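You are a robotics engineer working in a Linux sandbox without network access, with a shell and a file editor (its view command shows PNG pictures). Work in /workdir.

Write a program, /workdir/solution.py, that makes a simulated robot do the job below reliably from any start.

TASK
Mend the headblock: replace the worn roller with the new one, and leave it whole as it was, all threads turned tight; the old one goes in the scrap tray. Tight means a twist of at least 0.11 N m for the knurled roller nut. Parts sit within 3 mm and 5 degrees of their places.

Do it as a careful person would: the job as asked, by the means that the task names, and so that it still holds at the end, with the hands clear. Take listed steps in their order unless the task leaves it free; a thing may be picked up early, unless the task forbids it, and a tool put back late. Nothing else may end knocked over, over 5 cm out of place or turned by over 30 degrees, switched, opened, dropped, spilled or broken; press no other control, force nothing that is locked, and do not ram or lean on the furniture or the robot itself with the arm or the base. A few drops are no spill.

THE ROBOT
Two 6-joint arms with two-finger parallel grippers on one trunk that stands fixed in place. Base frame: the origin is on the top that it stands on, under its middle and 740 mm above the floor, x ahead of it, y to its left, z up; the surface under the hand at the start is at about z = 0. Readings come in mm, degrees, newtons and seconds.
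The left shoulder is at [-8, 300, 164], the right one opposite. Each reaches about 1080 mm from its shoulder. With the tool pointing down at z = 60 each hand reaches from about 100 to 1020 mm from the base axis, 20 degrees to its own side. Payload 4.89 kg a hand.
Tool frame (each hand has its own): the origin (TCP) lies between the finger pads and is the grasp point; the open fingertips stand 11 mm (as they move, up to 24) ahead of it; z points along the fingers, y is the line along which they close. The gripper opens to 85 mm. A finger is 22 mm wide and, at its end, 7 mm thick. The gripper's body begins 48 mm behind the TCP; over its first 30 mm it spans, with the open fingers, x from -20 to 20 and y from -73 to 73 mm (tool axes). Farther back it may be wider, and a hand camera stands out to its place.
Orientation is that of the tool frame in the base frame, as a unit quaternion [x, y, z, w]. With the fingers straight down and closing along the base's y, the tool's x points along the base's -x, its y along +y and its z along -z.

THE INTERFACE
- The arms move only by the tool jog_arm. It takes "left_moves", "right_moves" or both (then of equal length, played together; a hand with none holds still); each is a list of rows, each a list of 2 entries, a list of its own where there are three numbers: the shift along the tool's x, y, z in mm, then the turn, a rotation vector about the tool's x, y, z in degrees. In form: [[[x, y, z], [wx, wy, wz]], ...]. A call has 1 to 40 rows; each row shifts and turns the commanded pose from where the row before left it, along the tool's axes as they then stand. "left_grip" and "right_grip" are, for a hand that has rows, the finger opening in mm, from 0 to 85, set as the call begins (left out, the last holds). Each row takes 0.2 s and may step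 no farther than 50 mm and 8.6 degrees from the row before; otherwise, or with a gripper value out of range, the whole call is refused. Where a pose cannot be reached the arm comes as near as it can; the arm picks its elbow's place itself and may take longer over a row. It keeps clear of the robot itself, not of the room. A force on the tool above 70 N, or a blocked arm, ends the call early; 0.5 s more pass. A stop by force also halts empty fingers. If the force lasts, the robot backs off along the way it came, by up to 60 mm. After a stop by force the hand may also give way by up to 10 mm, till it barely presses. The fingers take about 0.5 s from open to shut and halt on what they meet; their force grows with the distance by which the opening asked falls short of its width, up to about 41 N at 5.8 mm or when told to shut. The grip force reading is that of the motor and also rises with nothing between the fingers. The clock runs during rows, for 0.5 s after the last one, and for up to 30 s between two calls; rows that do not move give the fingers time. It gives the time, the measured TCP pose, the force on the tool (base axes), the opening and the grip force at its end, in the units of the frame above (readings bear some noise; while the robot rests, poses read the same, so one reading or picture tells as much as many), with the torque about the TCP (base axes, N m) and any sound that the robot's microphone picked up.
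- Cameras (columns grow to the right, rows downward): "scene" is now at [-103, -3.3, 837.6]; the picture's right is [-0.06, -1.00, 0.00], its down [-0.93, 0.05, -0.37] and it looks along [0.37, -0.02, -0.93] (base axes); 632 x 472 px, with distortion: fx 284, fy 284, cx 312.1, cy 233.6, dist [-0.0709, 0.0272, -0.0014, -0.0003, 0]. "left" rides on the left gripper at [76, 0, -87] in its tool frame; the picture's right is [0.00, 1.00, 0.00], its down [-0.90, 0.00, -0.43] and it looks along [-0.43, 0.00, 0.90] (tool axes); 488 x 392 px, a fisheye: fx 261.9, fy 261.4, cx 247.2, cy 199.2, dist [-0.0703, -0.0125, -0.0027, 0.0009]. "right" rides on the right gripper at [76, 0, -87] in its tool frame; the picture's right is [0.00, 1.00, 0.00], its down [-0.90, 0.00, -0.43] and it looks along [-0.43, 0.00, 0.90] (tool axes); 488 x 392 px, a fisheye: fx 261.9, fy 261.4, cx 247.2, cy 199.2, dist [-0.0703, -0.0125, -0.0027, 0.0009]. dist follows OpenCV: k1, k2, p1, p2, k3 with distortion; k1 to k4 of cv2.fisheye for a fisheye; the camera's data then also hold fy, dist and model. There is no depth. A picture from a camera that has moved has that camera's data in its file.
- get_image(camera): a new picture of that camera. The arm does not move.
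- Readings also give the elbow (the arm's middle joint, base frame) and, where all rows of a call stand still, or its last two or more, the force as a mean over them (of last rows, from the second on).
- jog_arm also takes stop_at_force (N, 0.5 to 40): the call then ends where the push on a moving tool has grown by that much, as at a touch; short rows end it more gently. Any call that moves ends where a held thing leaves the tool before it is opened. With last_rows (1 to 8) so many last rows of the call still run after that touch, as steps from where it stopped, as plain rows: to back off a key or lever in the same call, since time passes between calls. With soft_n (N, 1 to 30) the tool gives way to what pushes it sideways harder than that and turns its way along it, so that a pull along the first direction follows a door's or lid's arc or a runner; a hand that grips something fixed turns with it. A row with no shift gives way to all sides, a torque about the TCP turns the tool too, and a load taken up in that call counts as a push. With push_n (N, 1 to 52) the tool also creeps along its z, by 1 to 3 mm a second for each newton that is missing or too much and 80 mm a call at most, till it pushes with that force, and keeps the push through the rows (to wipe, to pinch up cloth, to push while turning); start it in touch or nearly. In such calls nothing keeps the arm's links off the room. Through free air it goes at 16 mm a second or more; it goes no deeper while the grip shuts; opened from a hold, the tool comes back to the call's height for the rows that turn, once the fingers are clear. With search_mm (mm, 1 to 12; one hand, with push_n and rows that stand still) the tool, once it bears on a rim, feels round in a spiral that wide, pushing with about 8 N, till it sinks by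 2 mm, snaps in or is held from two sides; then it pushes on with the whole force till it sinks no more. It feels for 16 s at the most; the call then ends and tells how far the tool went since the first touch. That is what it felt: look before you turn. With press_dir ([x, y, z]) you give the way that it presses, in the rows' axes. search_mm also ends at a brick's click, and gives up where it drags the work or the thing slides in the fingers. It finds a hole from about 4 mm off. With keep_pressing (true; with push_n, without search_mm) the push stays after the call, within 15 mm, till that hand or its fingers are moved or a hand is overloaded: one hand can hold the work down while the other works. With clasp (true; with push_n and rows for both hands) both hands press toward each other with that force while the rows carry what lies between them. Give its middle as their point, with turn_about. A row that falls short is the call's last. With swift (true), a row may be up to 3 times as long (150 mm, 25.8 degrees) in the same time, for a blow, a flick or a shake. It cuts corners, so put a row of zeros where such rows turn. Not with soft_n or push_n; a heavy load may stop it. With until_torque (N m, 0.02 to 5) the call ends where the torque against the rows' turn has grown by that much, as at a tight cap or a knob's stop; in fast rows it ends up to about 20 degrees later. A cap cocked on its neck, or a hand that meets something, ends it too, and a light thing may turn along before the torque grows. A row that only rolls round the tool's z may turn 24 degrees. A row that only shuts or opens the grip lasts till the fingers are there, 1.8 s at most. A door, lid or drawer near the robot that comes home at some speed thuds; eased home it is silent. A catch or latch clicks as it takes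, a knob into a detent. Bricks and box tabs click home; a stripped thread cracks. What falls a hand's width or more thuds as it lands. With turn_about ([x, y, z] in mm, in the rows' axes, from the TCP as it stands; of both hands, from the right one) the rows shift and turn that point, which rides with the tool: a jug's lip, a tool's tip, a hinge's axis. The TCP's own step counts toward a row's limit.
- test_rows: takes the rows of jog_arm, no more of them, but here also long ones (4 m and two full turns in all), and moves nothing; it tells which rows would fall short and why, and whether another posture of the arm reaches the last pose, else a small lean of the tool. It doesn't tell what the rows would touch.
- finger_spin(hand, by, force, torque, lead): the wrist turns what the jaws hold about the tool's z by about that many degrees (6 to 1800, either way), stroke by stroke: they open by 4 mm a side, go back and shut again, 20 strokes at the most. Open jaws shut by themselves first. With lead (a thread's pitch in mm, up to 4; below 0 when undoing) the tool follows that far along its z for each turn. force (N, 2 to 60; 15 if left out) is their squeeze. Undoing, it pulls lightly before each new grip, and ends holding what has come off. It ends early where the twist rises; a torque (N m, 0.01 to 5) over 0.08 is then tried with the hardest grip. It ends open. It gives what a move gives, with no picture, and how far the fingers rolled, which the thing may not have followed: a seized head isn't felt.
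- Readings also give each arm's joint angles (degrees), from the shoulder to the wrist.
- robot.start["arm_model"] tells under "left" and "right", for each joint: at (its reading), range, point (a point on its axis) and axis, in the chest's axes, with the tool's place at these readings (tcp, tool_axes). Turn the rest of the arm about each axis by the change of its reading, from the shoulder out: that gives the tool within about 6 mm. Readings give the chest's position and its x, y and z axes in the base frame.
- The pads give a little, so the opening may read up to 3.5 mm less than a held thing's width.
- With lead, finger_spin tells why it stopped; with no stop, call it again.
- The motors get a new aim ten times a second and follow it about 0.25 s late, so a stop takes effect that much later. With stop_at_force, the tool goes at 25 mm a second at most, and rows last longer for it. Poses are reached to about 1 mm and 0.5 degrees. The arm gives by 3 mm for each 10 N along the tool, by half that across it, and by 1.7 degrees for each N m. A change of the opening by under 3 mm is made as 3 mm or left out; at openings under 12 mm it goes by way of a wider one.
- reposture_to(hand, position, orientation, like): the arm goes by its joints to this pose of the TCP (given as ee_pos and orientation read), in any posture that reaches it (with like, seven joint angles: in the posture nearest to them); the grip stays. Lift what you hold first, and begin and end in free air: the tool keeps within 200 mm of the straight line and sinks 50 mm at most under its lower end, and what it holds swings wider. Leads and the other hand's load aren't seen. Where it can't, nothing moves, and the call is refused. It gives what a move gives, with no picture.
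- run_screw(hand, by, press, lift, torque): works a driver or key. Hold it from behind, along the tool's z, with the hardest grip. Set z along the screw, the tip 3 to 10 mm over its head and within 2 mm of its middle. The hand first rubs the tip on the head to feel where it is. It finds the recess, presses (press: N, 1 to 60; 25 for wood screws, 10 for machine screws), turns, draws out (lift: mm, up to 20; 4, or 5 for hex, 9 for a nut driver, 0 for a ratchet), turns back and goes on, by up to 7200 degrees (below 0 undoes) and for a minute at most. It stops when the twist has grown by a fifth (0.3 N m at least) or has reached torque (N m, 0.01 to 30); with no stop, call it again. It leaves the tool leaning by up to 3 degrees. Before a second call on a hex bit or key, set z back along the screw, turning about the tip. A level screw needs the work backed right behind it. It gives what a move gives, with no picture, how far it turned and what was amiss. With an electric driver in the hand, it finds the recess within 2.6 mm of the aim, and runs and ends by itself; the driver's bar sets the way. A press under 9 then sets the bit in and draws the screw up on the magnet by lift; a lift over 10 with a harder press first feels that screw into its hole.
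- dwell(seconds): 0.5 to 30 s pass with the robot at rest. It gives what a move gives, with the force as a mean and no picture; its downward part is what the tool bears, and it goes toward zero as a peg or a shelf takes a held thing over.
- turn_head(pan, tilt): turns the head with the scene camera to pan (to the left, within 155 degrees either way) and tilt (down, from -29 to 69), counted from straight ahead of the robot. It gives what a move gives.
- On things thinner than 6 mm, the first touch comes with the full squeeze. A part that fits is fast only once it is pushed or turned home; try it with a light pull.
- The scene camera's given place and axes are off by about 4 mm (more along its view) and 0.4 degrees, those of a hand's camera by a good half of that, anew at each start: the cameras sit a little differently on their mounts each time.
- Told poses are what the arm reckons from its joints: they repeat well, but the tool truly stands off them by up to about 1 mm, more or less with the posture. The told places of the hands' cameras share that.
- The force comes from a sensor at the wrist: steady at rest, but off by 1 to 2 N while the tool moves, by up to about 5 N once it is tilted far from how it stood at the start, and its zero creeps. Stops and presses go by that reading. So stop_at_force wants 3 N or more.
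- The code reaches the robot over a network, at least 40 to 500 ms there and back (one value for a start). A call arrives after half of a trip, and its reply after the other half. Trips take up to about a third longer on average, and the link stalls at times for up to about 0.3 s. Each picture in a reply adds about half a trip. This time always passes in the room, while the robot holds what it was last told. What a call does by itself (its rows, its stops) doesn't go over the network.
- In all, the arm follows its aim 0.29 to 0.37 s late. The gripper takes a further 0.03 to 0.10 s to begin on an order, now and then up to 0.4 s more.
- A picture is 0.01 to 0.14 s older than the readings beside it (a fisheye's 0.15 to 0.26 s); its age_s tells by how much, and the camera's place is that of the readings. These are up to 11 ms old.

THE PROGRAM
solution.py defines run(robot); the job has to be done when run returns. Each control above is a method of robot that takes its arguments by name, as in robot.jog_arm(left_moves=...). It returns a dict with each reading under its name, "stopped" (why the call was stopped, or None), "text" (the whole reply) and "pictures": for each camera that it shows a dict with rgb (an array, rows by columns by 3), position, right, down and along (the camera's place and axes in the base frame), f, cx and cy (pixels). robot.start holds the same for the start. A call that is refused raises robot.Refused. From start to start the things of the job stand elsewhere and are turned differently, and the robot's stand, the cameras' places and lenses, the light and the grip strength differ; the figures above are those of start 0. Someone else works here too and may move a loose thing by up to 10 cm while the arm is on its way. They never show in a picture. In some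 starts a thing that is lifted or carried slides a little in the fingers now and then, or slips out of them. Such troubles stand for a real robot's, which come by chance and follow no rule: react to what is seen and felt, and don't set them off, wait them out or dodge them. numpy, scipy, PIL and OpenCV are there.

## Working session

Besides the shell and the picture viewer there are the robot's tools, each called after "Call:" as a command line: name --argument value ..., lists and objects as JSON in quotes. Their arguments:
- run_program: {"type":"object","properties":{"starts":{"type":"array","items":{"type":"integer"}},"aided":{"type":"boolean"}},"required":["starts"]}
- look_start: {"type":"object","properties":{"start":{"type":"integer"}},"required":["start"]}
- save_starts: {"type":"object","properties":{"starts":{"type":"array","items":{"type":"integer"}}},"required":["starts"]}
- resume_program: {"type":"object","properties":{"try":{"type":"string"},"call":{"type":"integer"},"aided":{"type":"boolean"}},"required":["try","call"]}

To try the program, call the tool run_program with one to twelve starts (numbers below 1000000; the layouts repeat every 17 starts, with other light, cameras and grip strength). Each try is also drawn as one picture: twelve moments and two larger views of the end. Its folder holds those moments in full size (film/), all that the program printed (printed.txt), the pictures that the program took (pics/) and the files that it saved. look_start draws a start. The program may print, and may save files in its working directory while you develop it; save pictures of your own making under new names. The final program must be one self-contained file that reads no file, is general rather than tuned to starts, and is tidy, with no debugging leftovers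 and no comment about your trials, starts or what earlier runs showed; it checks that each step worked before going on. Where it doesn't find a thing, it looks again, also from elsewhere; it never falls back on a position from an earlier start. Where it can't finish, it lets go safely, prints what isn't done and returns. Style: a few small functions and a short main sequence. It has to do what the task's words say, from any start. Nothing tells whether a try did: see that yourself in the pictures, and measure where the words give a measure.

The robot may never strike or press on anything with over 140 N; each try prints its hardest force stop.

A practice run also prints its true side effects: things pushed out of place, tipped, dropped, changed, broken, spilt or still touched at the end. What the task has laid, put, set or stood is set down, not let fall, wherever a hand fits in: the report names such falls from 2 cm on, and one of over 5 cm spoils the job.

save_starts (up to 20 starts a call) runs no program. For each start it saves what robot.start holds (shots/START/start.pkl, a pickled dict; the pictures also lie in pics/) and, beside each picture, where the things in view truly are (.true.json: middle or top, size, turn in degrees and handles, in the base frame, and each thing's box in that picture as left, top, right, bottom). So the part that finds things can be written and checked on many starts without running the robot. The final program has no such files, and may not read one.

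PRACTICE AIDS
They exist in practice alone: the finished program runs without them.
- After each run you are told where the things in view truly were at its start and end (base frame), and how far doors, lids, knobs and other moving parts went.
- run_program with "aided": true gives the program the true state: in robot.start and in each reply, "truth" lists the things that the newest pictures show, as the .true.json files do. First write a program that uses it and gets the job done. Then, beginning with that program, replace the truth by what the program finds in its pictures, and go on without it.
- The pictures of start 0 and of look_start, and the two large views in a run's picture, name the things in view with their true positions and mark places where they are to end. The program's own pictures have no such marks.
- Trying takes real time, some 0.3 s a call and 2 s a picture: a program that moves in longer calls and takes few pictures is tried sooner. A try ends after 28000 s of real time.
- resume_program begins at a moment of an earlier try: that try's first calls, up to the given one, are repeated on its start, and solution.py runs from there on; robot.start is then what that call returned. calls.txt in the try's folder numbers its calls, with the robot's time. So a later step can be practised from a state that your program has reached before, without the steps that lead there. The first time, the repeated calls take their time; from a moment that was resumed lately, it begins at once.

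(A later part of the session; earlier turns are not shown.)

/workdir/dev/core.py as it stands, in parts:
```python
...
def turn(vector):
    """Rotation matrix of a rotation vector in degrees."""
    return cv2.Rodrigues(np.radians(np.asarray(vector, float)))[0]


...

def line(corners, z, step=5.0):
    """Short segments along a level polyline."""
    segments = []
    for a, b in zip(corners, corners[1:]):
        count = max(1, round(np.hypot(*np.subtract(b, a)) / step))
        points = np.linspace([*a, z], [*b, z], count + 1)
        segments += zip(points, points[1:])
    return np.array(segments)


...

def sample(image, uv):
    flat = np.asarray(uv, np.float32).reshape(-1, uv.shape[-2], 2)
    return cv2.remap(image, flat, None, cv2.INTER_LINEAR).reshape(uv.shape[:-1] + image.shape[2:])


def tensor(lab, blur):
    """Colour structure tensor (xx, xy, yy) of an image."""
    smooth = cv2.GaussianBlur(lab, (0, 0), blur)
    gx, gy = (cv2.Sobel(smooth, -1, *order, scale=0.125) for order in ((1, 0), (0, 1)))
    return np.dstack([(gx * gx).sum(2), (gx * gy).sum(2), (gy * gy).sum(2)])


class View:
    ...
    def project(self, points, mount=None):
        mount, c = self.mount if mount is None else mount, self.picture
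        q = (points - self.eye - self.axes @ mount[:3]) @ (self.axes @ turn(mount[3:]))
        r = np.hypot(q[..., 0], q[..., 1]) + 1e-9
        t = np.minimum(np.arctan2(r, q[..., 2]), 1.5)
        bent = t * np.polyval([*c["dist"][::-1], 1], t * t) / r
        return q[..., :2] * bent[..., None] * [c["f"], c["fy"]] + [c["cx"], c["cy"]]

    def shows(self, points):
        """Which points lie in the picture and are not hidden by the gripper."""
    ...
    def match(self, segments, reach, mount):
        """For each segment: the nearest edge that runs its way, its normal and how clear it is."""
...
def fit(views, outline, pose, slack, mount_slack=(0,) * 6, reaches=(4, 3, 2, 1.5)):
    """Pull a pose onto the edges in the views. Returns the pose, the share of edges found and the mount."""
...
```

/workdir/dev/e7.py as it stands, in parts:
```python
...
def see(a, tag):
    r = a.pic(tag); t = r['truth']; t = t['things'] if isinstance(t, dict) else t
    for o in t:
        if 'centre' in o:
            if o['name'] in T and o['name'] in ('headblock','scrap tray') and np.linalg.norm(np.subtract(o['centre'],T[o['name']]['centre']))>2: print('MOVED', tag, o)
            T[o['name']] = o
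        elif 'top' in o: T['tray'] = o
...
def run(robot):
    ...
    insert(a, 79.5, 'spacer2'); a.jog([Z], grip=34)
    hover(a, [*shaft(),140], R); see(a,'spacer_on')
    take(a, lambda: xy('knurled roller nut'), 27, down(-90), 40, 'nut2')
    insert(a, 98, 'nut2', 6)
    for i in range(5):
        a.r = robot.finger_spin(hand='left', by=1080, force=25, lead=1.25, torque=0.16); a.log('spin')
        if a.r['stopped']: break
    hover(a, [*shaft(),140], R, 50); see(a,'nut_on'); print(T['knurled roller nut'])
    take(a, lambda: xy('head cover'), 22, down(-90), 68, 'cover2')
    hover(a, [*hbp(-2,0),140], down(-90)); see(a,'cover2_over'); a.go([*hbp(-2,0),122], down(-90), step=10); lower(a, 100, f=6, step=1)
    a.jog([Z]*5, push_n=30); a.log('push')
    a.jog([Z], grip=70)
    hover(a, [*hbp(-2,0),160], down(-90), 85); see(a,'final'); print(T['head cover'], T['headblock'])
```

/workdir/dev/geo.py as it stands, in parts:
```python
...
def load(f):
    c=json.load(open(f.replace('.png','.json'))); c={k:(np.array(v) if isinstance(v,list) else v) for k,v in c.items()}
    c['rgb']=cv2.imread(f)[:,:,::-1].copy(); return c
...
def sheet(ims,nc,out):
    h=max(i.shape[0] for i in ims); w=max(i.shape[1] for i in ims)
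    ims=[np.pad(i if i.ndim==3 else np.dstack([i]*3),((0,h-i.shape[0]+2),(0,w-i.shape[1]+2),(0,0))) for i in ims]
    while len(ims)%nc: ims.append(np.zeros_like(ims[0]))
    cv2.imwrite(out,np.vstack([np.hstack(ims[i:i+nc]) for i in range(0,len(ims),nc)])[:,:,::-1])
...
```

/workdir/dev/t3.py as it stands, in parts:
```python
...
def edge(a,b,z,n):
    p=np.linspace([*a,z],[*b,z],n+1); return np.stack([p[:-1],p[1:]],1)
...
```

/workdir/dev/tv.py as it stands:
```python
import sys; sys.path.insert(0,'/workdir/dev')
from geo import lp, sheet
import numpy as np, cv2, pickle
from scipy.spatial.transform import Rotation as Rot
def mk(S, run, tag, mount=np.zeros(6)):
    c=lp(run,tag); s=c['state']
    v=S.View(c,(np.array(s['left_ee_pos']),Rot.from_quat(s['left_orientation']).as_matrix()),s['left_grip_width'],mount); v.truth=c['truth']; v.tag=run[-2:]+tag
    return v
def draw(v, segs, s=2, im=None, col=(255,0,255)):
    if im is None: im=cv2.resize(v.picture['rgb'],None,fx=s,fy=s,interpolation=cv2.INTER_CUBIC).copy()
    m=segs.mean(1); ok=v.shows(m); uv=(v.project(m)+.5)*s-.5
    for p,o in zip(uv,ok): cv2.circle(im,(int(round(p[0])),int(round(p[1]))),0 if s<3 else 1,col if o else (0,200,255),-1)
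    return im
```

View /workdir/v/a.png

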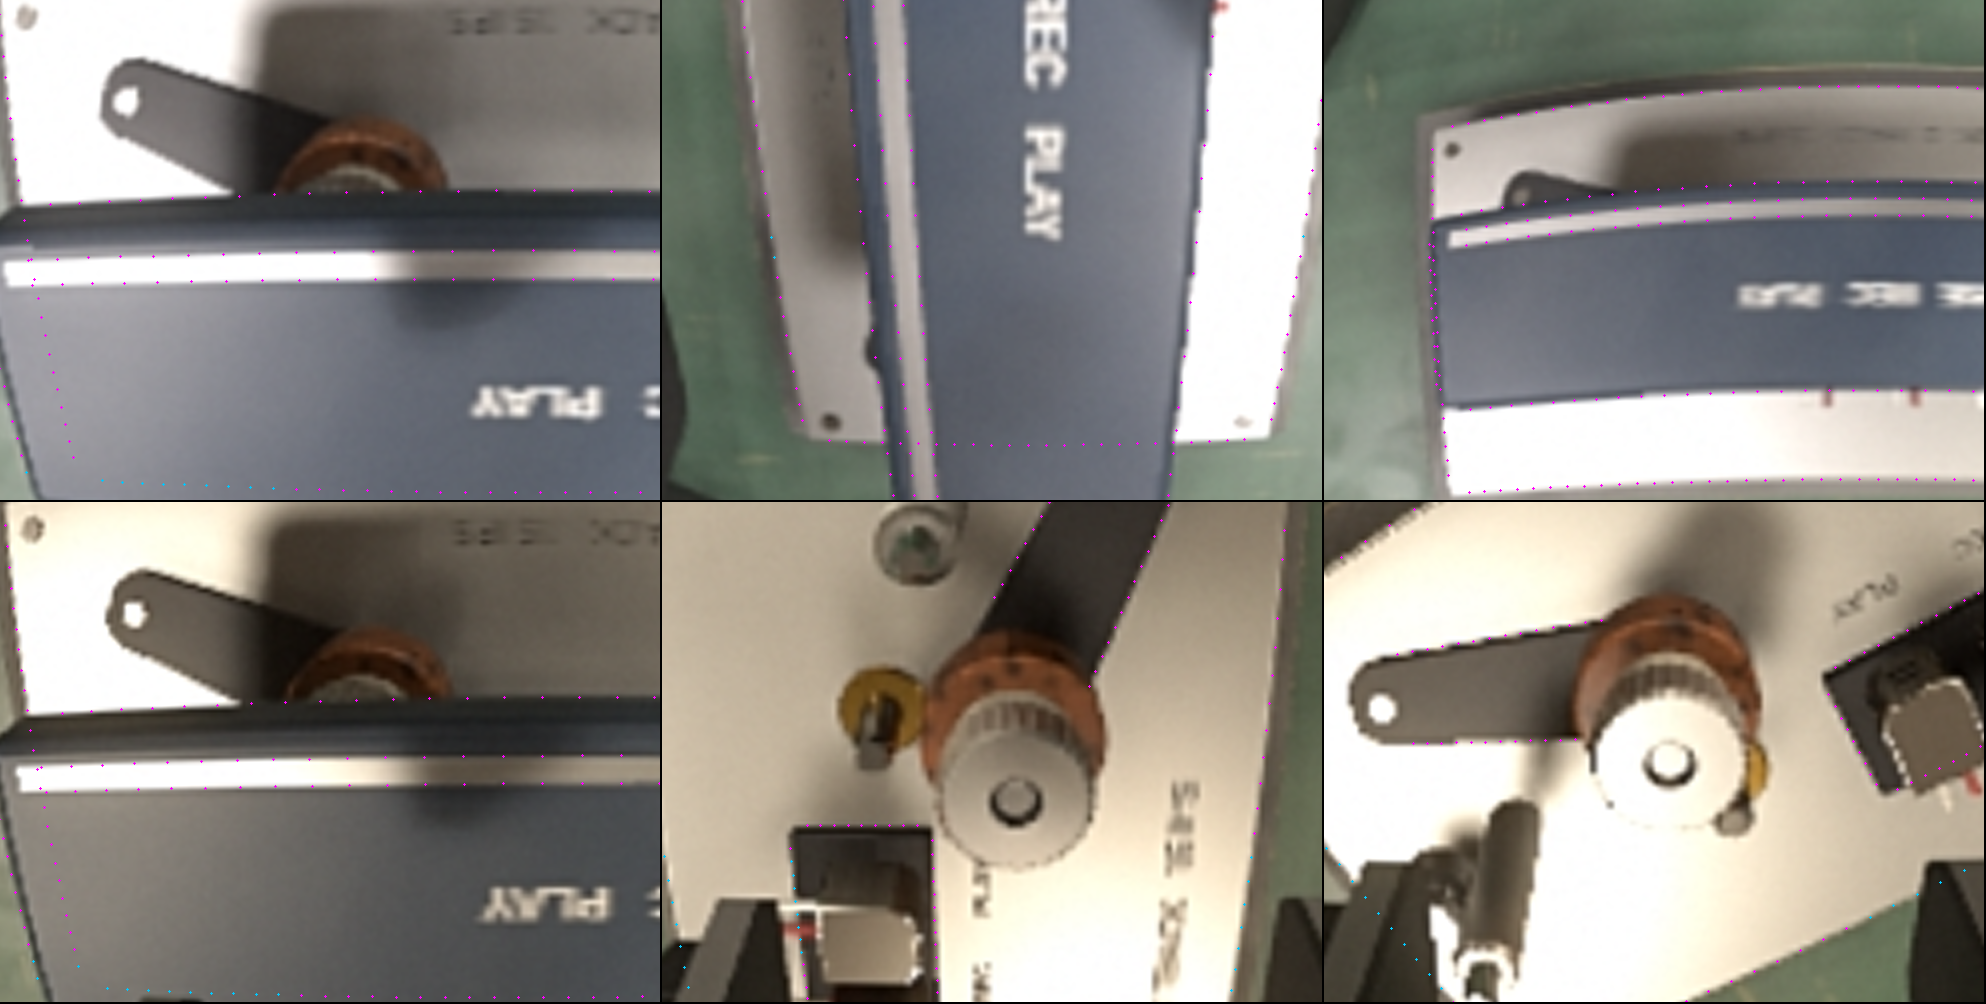

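```bash
cd /workdir/dev; python3 - <<'E'
import re
s=open('core.py').read()
a=s.index('def line(corners'); b=s.index('def sample(')
s=s[:a]+'''def line(start, end, step=5.0):
    """Short segments along a straight edge."""
    points = np.linspace(start, end, max(2, round(np.linalg.norm(np.subtract(end, start)) / step) + 1))
    return np.stack([points[:-1], points[1:]], 1)


def arc(radius, z, middle=0.0, half=np.pi):
    """Short segments along a level circle, within half of the direction middle."""
    angles = middle + np.linspace(-half, half, max(2, round(half * radius / 1.25) + 1))
    points = np.c_[radius * np.cos(angles), radius * np.sin(angles), np.full_like(angles, z)]
    return np.stack([points[:-1], points[1:]], 1)


def prism(corners, low, high, eye):
    """Silhouette of an upright prism whose rounded corners are given anticlockwise."""
    sides = []
    for a, b in zip(np.array(corners, float), np.roll(corners, -1, 0)):
        way = (b - a) / np.linalg.norm(b - a)
        z = low if (eye[:2] - a) @ [way[1], -way[0]] > 0 else high
        sides.append(line([*(a + 3 * way), z], [*(b - 3 * way), z]))
    return np.concatenate(sides)


def rectangle(x0, x1, y0, y1):
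    return [(x0, y0), (x1, y0), (x1, y1), (x0, y1)]


def disc_edges(radius, height, rings, eye):
    """Edges of a disc about its middle: both rims as far as they show, its flanks and the rings on its face."""
    near = np.copysign(height / 2, eye[2])
    middle, half = np.arctan2(eye[1], eye[0]), np.arccos(radius / max(np.hypot(*eye[:2]), radius))
    if (abs(eye[2]) - height / 2) > 0.2 * np.linalg.norm(eye):
        edges = [arc(r, near) for r in (radius, *rings)]
    else:
        edges = [arc(radius, near, middle, half)]
    if np.hypot(*eye[:2]) > 0.15 * np.linalg.norm(eye):
        flanks = radius * np.array([[np.cos(a), np.sin(a)] for a in (middle - half, middle + half)])
        edges += [arc(radius, -near, middle, half)] + [line([*f, -near], [*f, near], 2.5) for f in flanks]
    return np.concatenate(edges)


def cover_edges(eye):
    stripe = [line([x, -86, 8.6], [x, 86, 8.6]) for x in (-22.0, -17.7)]
    return np.concatenate([prism(rectangle(-26.6, 26.6, -94.6, 94.6), -5.5, 7.6, eye), *stripe])


def headblock_edges(eye):
    return np.concatenate([prism(rectangle(-64.3, 64.3, -124.2, 124.2), 0, 0, eye),
                           prism([(-25.2, -39.5), (-45.5, -93), (-27.5, -95.3), (1.6, -41.7)], 0.8, 3.8, eye),
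                           prism(rectangle(4.4, 33.9, -11.9, 69.7), 1.4, 5.0, eye)])


'''+s[b:]
open('core.py','w').write(s)
E
cat > t4.py <<'E'
from tv import *
import core as S
from core import *
mounts=pickle.load(open('mounts.pkl','rb'))
# mean radial edge profile of the near face of each part
D={'new':(17,16,(9.5,4.2)),'worn':(17,16,(9.5,4.2)),'spacer':(11,9,(4.2,)),'nut':(13,13,(4.2,))}
N={'new':'new roller','worn':'worn roller','spacer':'roller spacer','nut':'knurled roller nut'}
ims=[]
for part,tags in (('new',['new0','new90','new-90','new_pre']),('worn',['tray_post']),('spacer',['spacer2_pre']),('nut',['nut2_pre']),('nut',['nut_held']),('nut',['nut2_held']),('spacer',['spacer_held']),('spacer',['spacer2_held']),('worn',['worn_held']),('new',['new_held'])):
    out=[]
    for r in (19,22,20,30):
        try: vs=[mk(S,'008_start%d'%r,t,mounts[r]) for t in tags]
        except: continue
        T=np.array(vs[0].truth[N[part]]['centre'],float); held='held' in tags[0]
        ol=lambda e:disc_edges(*D[part],e)
        pose,q,_=fit(vs,ol,(T,np.eye(3)),(5,5,5 if len(vs)>1 else .3,2,2,0))
        d=(pose[0]-vs[0].tool[0])@vs[0].tool[1] if held else pose[0]-T
        out.append('%d %s q%.2f'%(r,d.round(1),q))
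        if r in(19,22):
            v=vs[-1]; im=draw(v,ol((v.eye-pose[0])@pose[1])@pose[1].T+pose[0],4); c=(v.project(pose[0])*4).astype(int); ims.append(im[c[1]-170:c[1]+170,c[0]-160:c[0]+160])
    print(tags[0],' | '.join(out))
sheet(ims,6,'/workdir/v/a.png')
E
python3 t4.py
```

```text
new0 19 [-1.1 -0.3  0.4] q0.81 | 22 [-0.1  1.1  1.3] q0.62
tray_post 19 [-1.3 -0.6 -0.3] q0.61 | 22 [-0.3  0.2 -0.4] q0.60 | 20 [ 1.5 -1.4 -0.3] q0.60 | 30 [ 1.3  0.1 -0.3] q0.57
spacer2_pre 19 [-1.3 -0.5  0.1] q0.83 | 22 [ 0.4  0.5 -0. ] q0.85
nut2_pre 19 [-1.3 -1.3 -0.2] q0.54 | 22 [-1.3  0.5 -0.1] q0.52
nut_held 19 [-1.1  1.4 21.1] q0.49 | 22 [-1.2  2.  22.2] q0.35 | 20 [ 0.8 -1.1 20.8] q0.40 | 30 [-0.9 -2.8 21.1] q0.42
nut2_held 19 [-1.9 -1.  21.4] q0.60 | 22 [-0.3 -0.3 20.7] q0.56
spacer_held 19 [ 0.3 -0.4 20.9] q0.62 | 22 [ 1.5  1.2 21.3] q0.65 | 20 [-2.6 -0.3 21.8] q0.66 | 30 [-1.5  1.2 21.4] q0.57
spacer2_held 19 [-0.5 -1.  21.3] q0.61 | 22 [ 0.1  0.1 20.5] q0.69
worn_held 19 [ 0.8 -0.6 20.5] q0.70 | 22 [ 0.   1.  20.8] q0.75 | 20 [-2.3 -0.8 21.3] q0.74 | 30 [-2.8  1.3 20.8] q0.68
new_held 19 [-1.6 -0.9 20.3] q0.73 | 22 [-0.3 -0.3 19.9] q0.70
```

View /workdir/v/a.png

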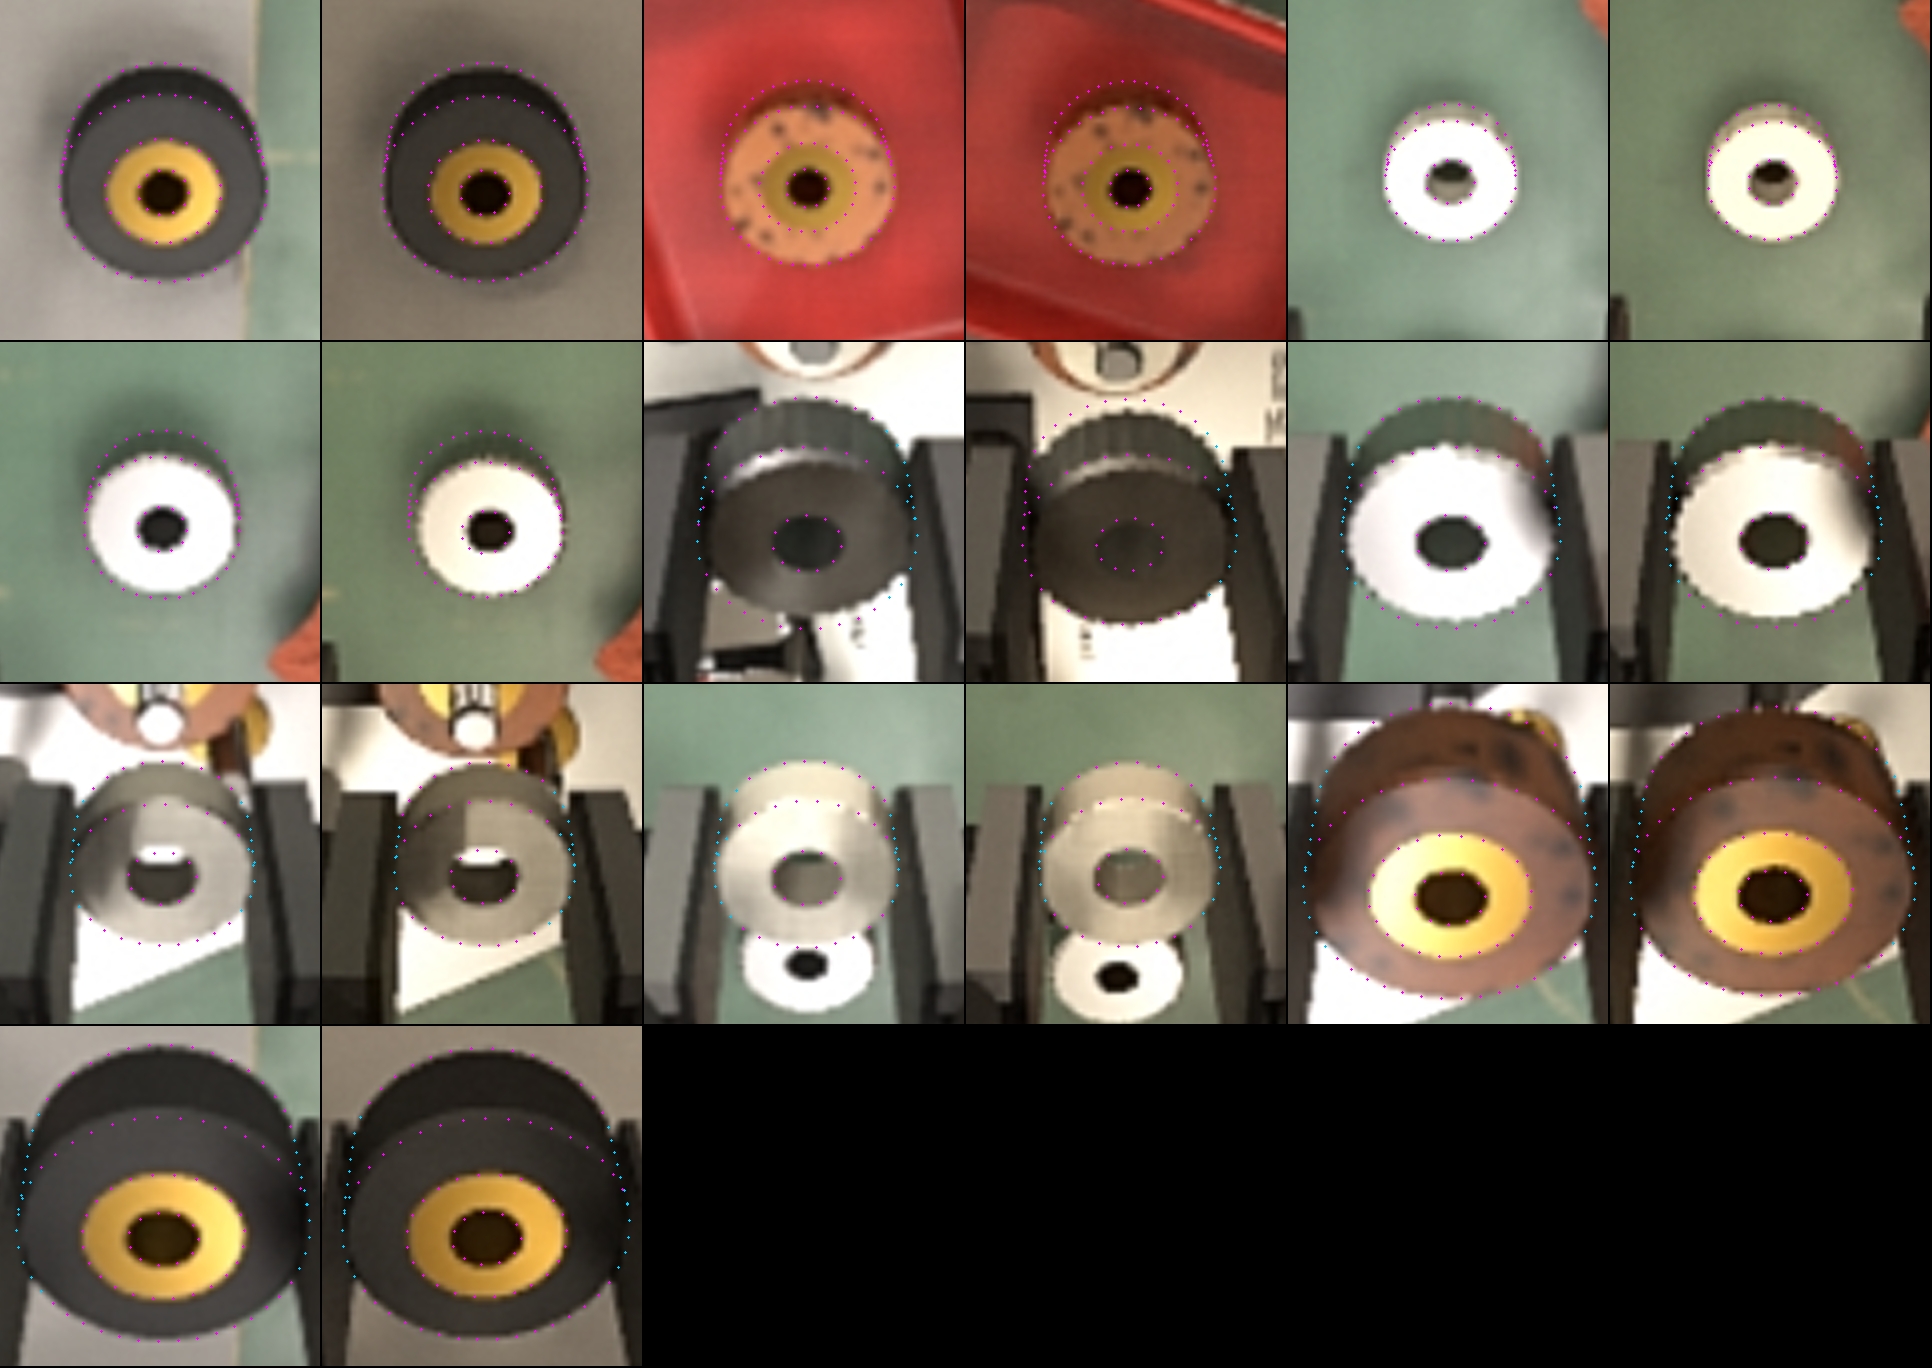

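```bash
cd /workdir/dev; cat >> core.py <<'E'


def tray_edges(eye):
    return np.concatenate([prism(rectangle(-50, 50, -40, 40), 12.5, 12.5, eye),
                           prism(rectangle(-46.5, 46.5, -36.5, 36.5), 12.5, 12.5, eye)])


def scan(view, outline, turns, middle, half, step):
    """The likeliest poses, as (score, place, axes), of a thing that lies within half of middle."""
    shapes = [outline((view.eye - middle) @ axes) @ axes.T + middle - view.eye for axes in turns]
    depth = np.median(shapes[0][..., 2])
    shapes = [(s[..., :2] * depth / s[..., 2:] + (view.eye - middle)[:2]) / step for s in shapes]
    rim, count = int(max(abs(s).max() for s in shapes)) + 2, int(half / step)
    ticks = np.arange(-count - rim, count + rim + 1) * step
    plane = np.dstack([*np.meshgrid(ticks + middle[0], ticks + middle[1]), np.full([len(ticks)] * 2, view.eye[2] + depth)])
    xx, xy, yy = cv2.split(tensor(sample(view.lab, view.project(plane)), 1.0))
    field = np.dstack([yy - xx, -2 * xy]) * (view.shows(plane) / (xx + yy + 3))[..., None]
    scores = []
    for shape in shapes:
        angle = 2 * np.arctan2(*(shape[:, 1] - shape[:, 0]).T[::-1])
        kernel = np.zeros((2 * rim + 1, 2 * rim + 1, 2), np.float32)
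        np.add.at(kernel, tuple(np.round(shape.mean(1) + rim).astype(int).T[::-1]), np.c_[np.cos(angle), np.sin(angle)])
        scores.append(cv2.matchTemplate(field.astype(np.float32), kernel, cv2.TM_CCORR) / (len(shape) + 10))
    scores = np.array(scores)
    best = scores.max(0)
    peaks = np.argwhere((best == cv2.dilate(best, np.ones((15, 15)))) & (best > 0.15))
    return [(best[row, column], middle + [(column - count) * step, (row - count) * step, 0], turns[which])
            for row, column in peaks for which in np.argsort(-scores[:, row, column])[:1]]
E
cat > t5.py <<'E'
from tv import *
import core as S, time
from core import *
from functools import partial
mounts=pickle.load(open('mounts.pkl','rb'))
D={'new roller':(17,16,(9.5,4.2)),'worn roller':(17,16,(9.5,4.2)),'roller spacer':(11,9,(4.2,)),'knurled roller nut':(12.5,13,(4.2,))}
spin=lambda a:turn([0,0,a])
DT=[np.eye(3)]+[spin(a)@turn([0,45,0]) for a in range(0,360,45)]+[spin(a)@turn([0,90,0]) for a in np.arange(0,180,22.5)]
def test(v,name,ol,turns,z,half,step,slack):
    t=time.time(); c=[]
    for x in np.arange(v.eye[0]-130,v.eye[0]+250,2*half):
        for y in np.arange(v.eye[1]-240,v.eye[1]+280,2*half): c+=scan(v,ol,turns,np.array([x,y,z]),half,step)
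    c.sort(key=lambda k:-k[0]); res=[]
    T=np.array(v.truth[name]['centre'],float) if name in v.truth and 'centre' in v.truth[name] else np.full(3,np.nan)
    for s,p,R in c[:6]:
        pose,q,_=fit([v],ol,(p,R),slack); res.append((q,s,pose[0],np.linalg.norm((pose[0]-T)[:2]),np.degrees(np.arccos(min(1,abs(pose[1][2,2]))))))
    good=[r for r in res if r[3]<12]; bad=[r for r in res if not r[3]<12]
    g=max(good,key=lambda r:r[0]) if good else None; b=max(bad,key=lambda r:r[0]) if bad else None
    return '%s:%s/%s'%(v.tag[:2],'q%.2f s%.2f e%.0f t%.0f'%(g[0],g[1],g[3],g[4]) if g else 'NONE','%.2f'%b[0]+str(b[2][:2].round().astype(int)).replace(' ',',') if b else '-'),time.time()-t
def row(tag,name,*a):
    o=[]
    for r in (17,19,20,21,22,30):
        try: v=mk(S,'008_start%d'%r,tag)
        except: continue
        s,t=test(v,name,*a); o.append(s)
    print(tag,name[:8],'%.1fs'%t,' '.join(o))
if __name__=='__main__':
    Y=[spin(a) for a in range(0,360,4)]
    row('survey1','head cover',cover_edges,Y,95,200,2.5,(8,8,1,0,0,4))
    row('survey2','head cover',cover_edges,Y,8,200,2.5,(8,8,1,0,0,4))
    row('survey3','headblock',headblock_edges,Y,34.2,200,2.5,(8,8,1,0,0,4))
    row('survey1','headblock',headblock_edges,Y,34.2,200,2.5,(8,8,1,0,0,4))
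    row('survey0','scrap tray',tray_edges,Y[:45],27.5,200,2,(8,8,3,3,3,4))
    for tag,n,z in (('survey0','new roller',20),('survey2','roller spacer',8),('survey2','knurled roller nut',10),('survey2','worn roller',25)):
        row(tag,n,partial(disc_edges,*D[n]),DT,z,60,1,(5,5,5,10,10,10))
E
python3 t5.py
```

```text
survey1 head cov 0.6s 17:q0.42 s0.69 e6 t0/0.41[,220,-449] 19:q0.85 s0.75 e3 t0/0.66[,210,-190] 20:q0.84 s0.77 e3 t0/0.67[,215,-192] 21:q0.87 s0.77 e4 t0/0.38[,233,-441] 22:q0.85 s0.72 e5 t0/0.66[,210,-190] 30:q0.40 s0.70 e4 t0/0.41[,244,-451]
survey2 head cov 0.6s 17:NONE/0.35[,168,-166] 19:NONE/0.37[,116,-152] 20:NONE/0.42[,120,-196] 21:NONE/0.32[,173,-111] 22:NONE/0.37[,166,-151] 30:NONE/0.36[,119,-223]
survey3 headbloc 0.8s 17:q0.86 s0.84 e3 t0/0.43[,213,-232] 19:q0.91 s0.88 e4 t0/0.48[,211,-200] 20:q0.90 s0.87 e3 t0/0.47[,215,-202] 21:q0.87 s0.86 e4 t0/0.41[217,-77] 22:q0.90 s0.88 e6 t0/0.48[,211,-195] 30:q0.88 s0.88 e1 t0/0.48[,214,-194]
survey1 headbloc 0.8s 17:q0.68 s0.72 e3 t0/0.45[,184,-168] 19:q0.69 s0.72 e3 t0/0.47[,212,-187] 20:q0.68 s0.73 e3 t0/0.46[,216,-191] 21:q0.66 s0.75 e4 t0/0.45[,189,-122] 22:q0.71 s0.72 e6 t0/0.46[,212,-194] 30:q0.68 s0.73 e1 t0/0.42[,186,-171]
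survey0 scrap tr 0.4s 17:q0.57 s0.80 e2 t0/0.42[201,-81] 19:q0.53 s0.81 e3 t2/0.36[228,-80] 20:q0.51 s0.79 e3 t1/0.39[,237,-173] 21:q0.50 s0.85 e4 t2/0.41[204,-31] 22:q0.53 s0.80 e6 t2/0.39[224,-79] 30:q0.50 s0.82 e2 t2/0.37[,236,-169]
survey0 new roll 0.9s 17:q0.73 s0.73 e3 t7/0.55[,155,-113] 19:q0.81 s0.77 e3 t3/0.45[153,-74] 20:NONE/0.51[,157,-147] 21:q0.70 s0.73 e4 t8/0.41[,160,-101] 22:q0.77 s0.78 e5 t1/0.52[233,146] 30:q0.50 s0.53 e1 t46/0.43[,155,-113]
survey2 roller s 0.8s 17:q0.88 s0.79 e5 t3/0.89[279,107] 19:q0.85 s0.80 e5 t7/0.92[275,104] 20:q0.89 s0.79 e3 t3/0.79[349,,,9] 21:q0.85 s0.81 e3 t3/0.86[145,127] 22:q0.90 s0.82 e6 t3/0.88[184,,69] 30:q0.82 s0.77 e2 t41/0.80[347,,11]
survey2 knurled  0.9s 17:NONE/0.72[346,,68] 19:q0.74 s0.74 e4 t3/0.82[347,,66] 20:q0.74 s0.73 e2 t3/0.69[349,,63] 21:NONE/0.67[350,113] 22:q0.78 s0.75 e8 t1/0.72[348,,69] 30:q0.86 s0.73 e5 t45/0.87[352,,62]
survey2 worn rol 0.9s 17:NONE/0.78[274,108] 19:q0.76 s0.76 e5 t5/0.75[269,105] 20:q0.71 s0.72 e3 t1/0.57[,236,-149] 21:NONE/0.73[149,128] 22:q0.66 s0.69 e5 t2/0.78[186,,74] 30:q0.67 s0.72 e2 t1/0.54[131,125]
```

```bash
cd /workdir/dev; cat > t6.py <<'E'
from t5 import *
import json,glob
N={'new':'new roller','worn':'worn roller','spacer':'roller spacer','nut':'knurled roller nut'}
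for part,tags,zs in (('nut',['open90','open-30'],5),('nut',['open-30'],1),('nut',['nut_on'],1),('spacer',['spacer_pre'],1),('spacer',['spacer_on'],1),('worn',['worn_pre'],1),('new',['new_on'],1),('nut',['nut2_pre'],1),('nut',['nut_held'],5),('nut',['nut2_over'],5),('spacer',['spacer2_over'],5),('worn',['worn_held'],5),('new',['new_over'],5),('new',['new90','new-90'],5)):
    out=[]
    for r in (19,22,20,30):
        try: vs=[mk(S,'008_start%d'%r,t,mounts[r]) for t in tags]; tr=vs[0].truth[N[part]]
        except: continue
        T=np.array(tr['centre'],float); held='held' in tags[0] or 'over' in tags[0]
        ol=partial(disc_edges,*D[N[part]])
        _,p,R=max(scan(vs[0],ol,DT if tr['tilt']>20 else DT[:1],T,10,1),key=lambda c:c[0])
        pose,q,_=fit(vs,ol,(p,R),(5,5,zs,5,5,5),reaches=(3,2,1.5))
        v=vs[0]; P=.8*ol((v.eye-pose[0])@pose[1]).mean(1)@pose[1].T+pose[0]; col=np.median(sample(v.lab,v.project(P)),0)
        d=(pose[0]-vs[0].tool[0])@vs[0].tool[1] if held else pose[0]-T
        out.append('%.1f,%.1f,%.1f t%.0f q%.2f L%d,%d,%d'%(*d,np.degrees(np.arccos(abs(pose[1][2,2]))),q,*col))
    print(tags[0],' | '.join(out))
for s in range(17):
    T={}
    for f in glob.glob('/workdir/shots/%d/**/*.true.json'%s,recursive=True):
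        t=json.load(open(f)); t=t['things'] if isinstance(t,dict) else t
        for o in t: T[o['name']]=o
    hb=np.array(T['headblock']['centre'][:2]) if 'headblock' in T else np.array(T['headblock board']['centre'][:2])-[0,170]
    o=[]
    for n,t in T.items():
        if 'leaf' in n or 'instr' in n or 'manual' in n or 'sheet' in n:
            if 'centre' in t and 'size' in t:
                a=np.radians(t['yaw']); R=np.array([[np.cos(a),-np.sin(a)],[np.sin(a),np.cos(a)]]); C=np.array([[i,j] for i in(-.5,.5) for j in(-.5,.5)])*t['size'][:2]@R.T+t['centre'][:2]-hb
                o.append('xmin %d ymax %d'%(C[:,0].min(),C[:,1].max()))
    f=glob.glob('/workdir/shots/%d/**/000_left.png'%s,recursive=True)+glob.glob('/workdir/shots/%d/**/*right.png'%s,recursive=True)
    lab=cv2.cvtColor(cv2.imread(f[0]).astype(np.float32)/255,cv2.COLOR_BGR2Lab)[:230,60:430]
    print(s,hb,o,'a15 %.0f'%np.percentile(lab[...,1],10),end=' ; ' if s%2==0 else '\n')
E
python3 t6.py
```

```text
open90 -1.0,-0.5,1.4 t3 q0.50 L48,1,4 | -1.0,1.5,1.5 t2 q0.49 L54,2,12 | 1.4,-1.7,1.3 t0 q0.52 L47,-1,2 | -1.0,-7.4,0.3 t4 q0.23 L51,0,12
open-30 -0.3,-1.1,-0.4 t2 q0.54 L99,0,0 | 0.5,0.7,-0.5 t3 q0.59 L93,0,10 | 2.0,-2.2,-0.5 t1 q0.52 L99,0,0 | 2.4,-0.4,-0.2 t2 q0.51 L97,-2,1
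nut_on -5.7,5.1,-0.4 t6 q0.35 L51,0,2 | 0.4,0.4,-0.4 t2 q0.59 L94,0,9
spacer_pre -0.1,0.2,0.6 t4 q0.64 L99,0,4 | 0.3,1.8,0.0 t3 q0.68 L82,1,18 | 2.1,-1.4,-0.2 t4 q0.65 L87,-2,7 | 1.9,-0.3,0.3 t3 q0.62 L94,-2,14
spacer_on -1.0,-0.7,0.1 t3 q0.76 L94,0,8 | 0.4,1.1,-0.2 t3 q0.70 L82,1,19
worn_pre 0.2,0.0,-0.8 t1 q0.62 L67,13,20 | 1.2,1.5,-0.8 t1 q0.64 L50,13,24 | 2.4,-1.5,-0.8 t1 q0.64 L53,7,14 | 2.6,-0.4,-0.7 t1 q0.61 L60,11,23
new_on -0.8,-0.5,-0.8 t1 q0.69 L33,1,2 | 0.9,0.8,-0.7 t1 q0.70 L23,1,6
nut2_pre -0.9,-1.0,-0.6 t5 q0.78 L95,0,1 | -0.1,0.5,-0.5 t2 q0.78 L92,0,8
nut_held -1.2,1.6,22.3 t6 q0.56 L28,0,5 | -3.1,2.3,23.5 t2 q0.51 L22,1,8 | 0.3,-0.9,22.5 t4 q0.59 L22,0,3 | -2.8,-1.7,23.9 t3 q0.61 L26,0,8
nut2_over -1.4,-0.4,22.5 t1 q0.76 L61,0,1 | -0.1,1.0,23.0 t1 q0.66 L47,1,10
spacer2_over -1.4,-0.1,24.2 t2 q0.65 L64,0,8 | -0.7,1.2,22.4 t2 q0.69 L45,1,13
worn_held -0.9,-0.5,22.6 t2 q0.77 L45,9,15 | -0.6,1.0,21.7 t2 q0.75 L36,9,17 | -4.0,-0.7,23.4 t2 q0.81 L41,5,12 | -4.6,1.2,23.0 t2 q0.77 L47,7,19
new_over -1.2,-0.8,21.6 t1 q0.81 L26,1,2 | -0.6,0.8,21.6 t2 q0.80 L18,1,5
new90 -1.1,-0.2,0.5 t1 q0.84 L36,0,3 | -1.6,0.8,0.9 t1 q0.59 L26,1,6 | 1.0,-1.9,1.2 t89 q0.60 L19,0,0 | 1.9,0.1,0.5 t43 q0.65 L24,0,5
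0 [ 215. -170.] ['xmin 93 ymax 58'] a15 -10 ; 1 [ 215. -170.] ['xmin 163 ymax 63'] a15 -11
2 [ 215. -170.] ['xmin 121 ymax 102'] a15 -10 ; 3 [ 215. -170.] ['xmin 130 ymax 63'] a15 -10
4 [ 215. -120.] ['xmin 117 ymax 49'] a15 -11 ; 5 [ 215. -170.] ['xmin 209 ymax 102'] a15 -10
6 [ 215. -170.] ['xmin 145 ymax 9'] a15 -11 ; 7 [ 215. -170.] ['xmin 143 ymax 75'] a15 -11
8 [ 215. -220.] ['xmin 151 ymax 70'] a15 -13 ; 9 [ 265. -220.] ['xmin 213 ymax 89'] a15 -9
10 [ 215. -170.] ['xmin 158 ymax 83'] a15 -11 ; 11 [ 215. -170.] ['xmin 104 ymax 31'] a15 -12
12 [ 215. -170.] ['xmin 121 ymax 102'] a15 -8 ; 13 [ 215. -170.] ['xmin 144 ymax 61'] a15 -10
14 [ 265. -270.] ['xmin 129 ymax 56'] a15 -13 ; 15 [ 215. -170.] ['xmin 164 ymax 96'] a15 -11
16 [215. -70.] ['xmin 117 ymax 41'] a15 -10 ; 
```

```bash
cd /workdir/dev; cat > t7.py <<'E'
from t5 import *
N={'new':'new roller','worn':'worn roller','spacer':'roller spacer','nut':'knurled roller nut'}
def ol(th,eye):
    r,top,bot,hub,hubz,hole=th; mid,half=np.arctan2(eye[1],eye[0]),1.2
    def A(r,z,m=0,h=np.pi,n=30):
        a=m+np.linspace(-h,h,n+1); p=np.c_[r*np.cos(a),r*np.sin(a),0*a+z]; return np.stack([p[:-1],p[1:]],1)
    return np.concatenate([A(r,top),A(r,bot,mid,half,14),A(hole,hubz,n=12)]+([A(hub,hubz,n=20)] if hub>1 else []))
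for part,th0,tags in (('new',[17,8,-8,9.5,8,4.2],['new0','new90','new-90','new_pre','new_held','new_over','new_on']),('worn',[17,8,-8,9.5,8,4.2],['worn_pre','worn_held','tray_post']),('spacer',[11,4.5,-4.5,0,4.5,4.2],['spacer_pre','spacer_held','spacer2_pre','spacer2_held','spacer2_over','spacer_on']),('nut',[12.5,6.5,-6.5,0,6.5,4.2],['nut2_pre','nut2_held','nut2_over','nut_held','open90','open-90'])):
    V=[]
    for r in (19,22,20,30):
        for t in tags:
            try: v=mk(S,'008_start%d'%r,t,mounts[r]); tr=v.truth[N[part]]
            except: continue
            if tr['tilt']>3: continue
            T=np.array(tr['centre'],float); o=partial(disc_edges,*D[N[part]])
            _,p,R=max(scan(v,o,DT[:1],T,6,1),key=lambda c:c[0]); pose,q,_=fit([v],o,(p,R),(5,5,0,0,0,0),reaches=(3,2,1.5)); V.append((v,pose[0]))
    x=np.r_[th0,np.zeros(2*len(V))]; x0=x.copy()
    for it in range(4):
        f=lambda x,k:ol(x[:6],V[k][0].eye-V[k][1])+V[k][1]+[*x[6+2*k:][:2],0]
        M=[(v.match(f(x,k),2,v.mount),v.shows(f(x,k).mean(1))) for k,(v,_) in enumerate(V)]
        res=lambda x:np.r_[np.concatenate([((V[k][0].project(f(x,k).mean(1))-m[0])*m[1]).sum(1)*np.sqrt(m[2]*ok) for k,(m,ok) in enumerate(M)]),(x-x0)/2]
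        x=least_squares(res,x,loss='soft_l1',f_scale=.5,max_nfev=5).x
    print(part,len(V),'r,top,bot,hub,hubz,hole',x[:6].round(2))
E
python3 t7.py
```

```text
new 14 r,top,bot,hub,hubz,hole [16.96  7.18 -7.4   9.3   7.94  4.18]
worn 12 r,top,bot,hub,hubz,hole [16.59  7.23 -9.14  9.28  7.45  4.17]
spacer 16 r,top,bot,hub,hubz,hole [11.06  3.67 -4.37  0.    3.87  4.47]
nut 18 r,top,bot,hub,hubz,hole [12.18  5.92 -7.69 -0.    5.93  4.35]
```

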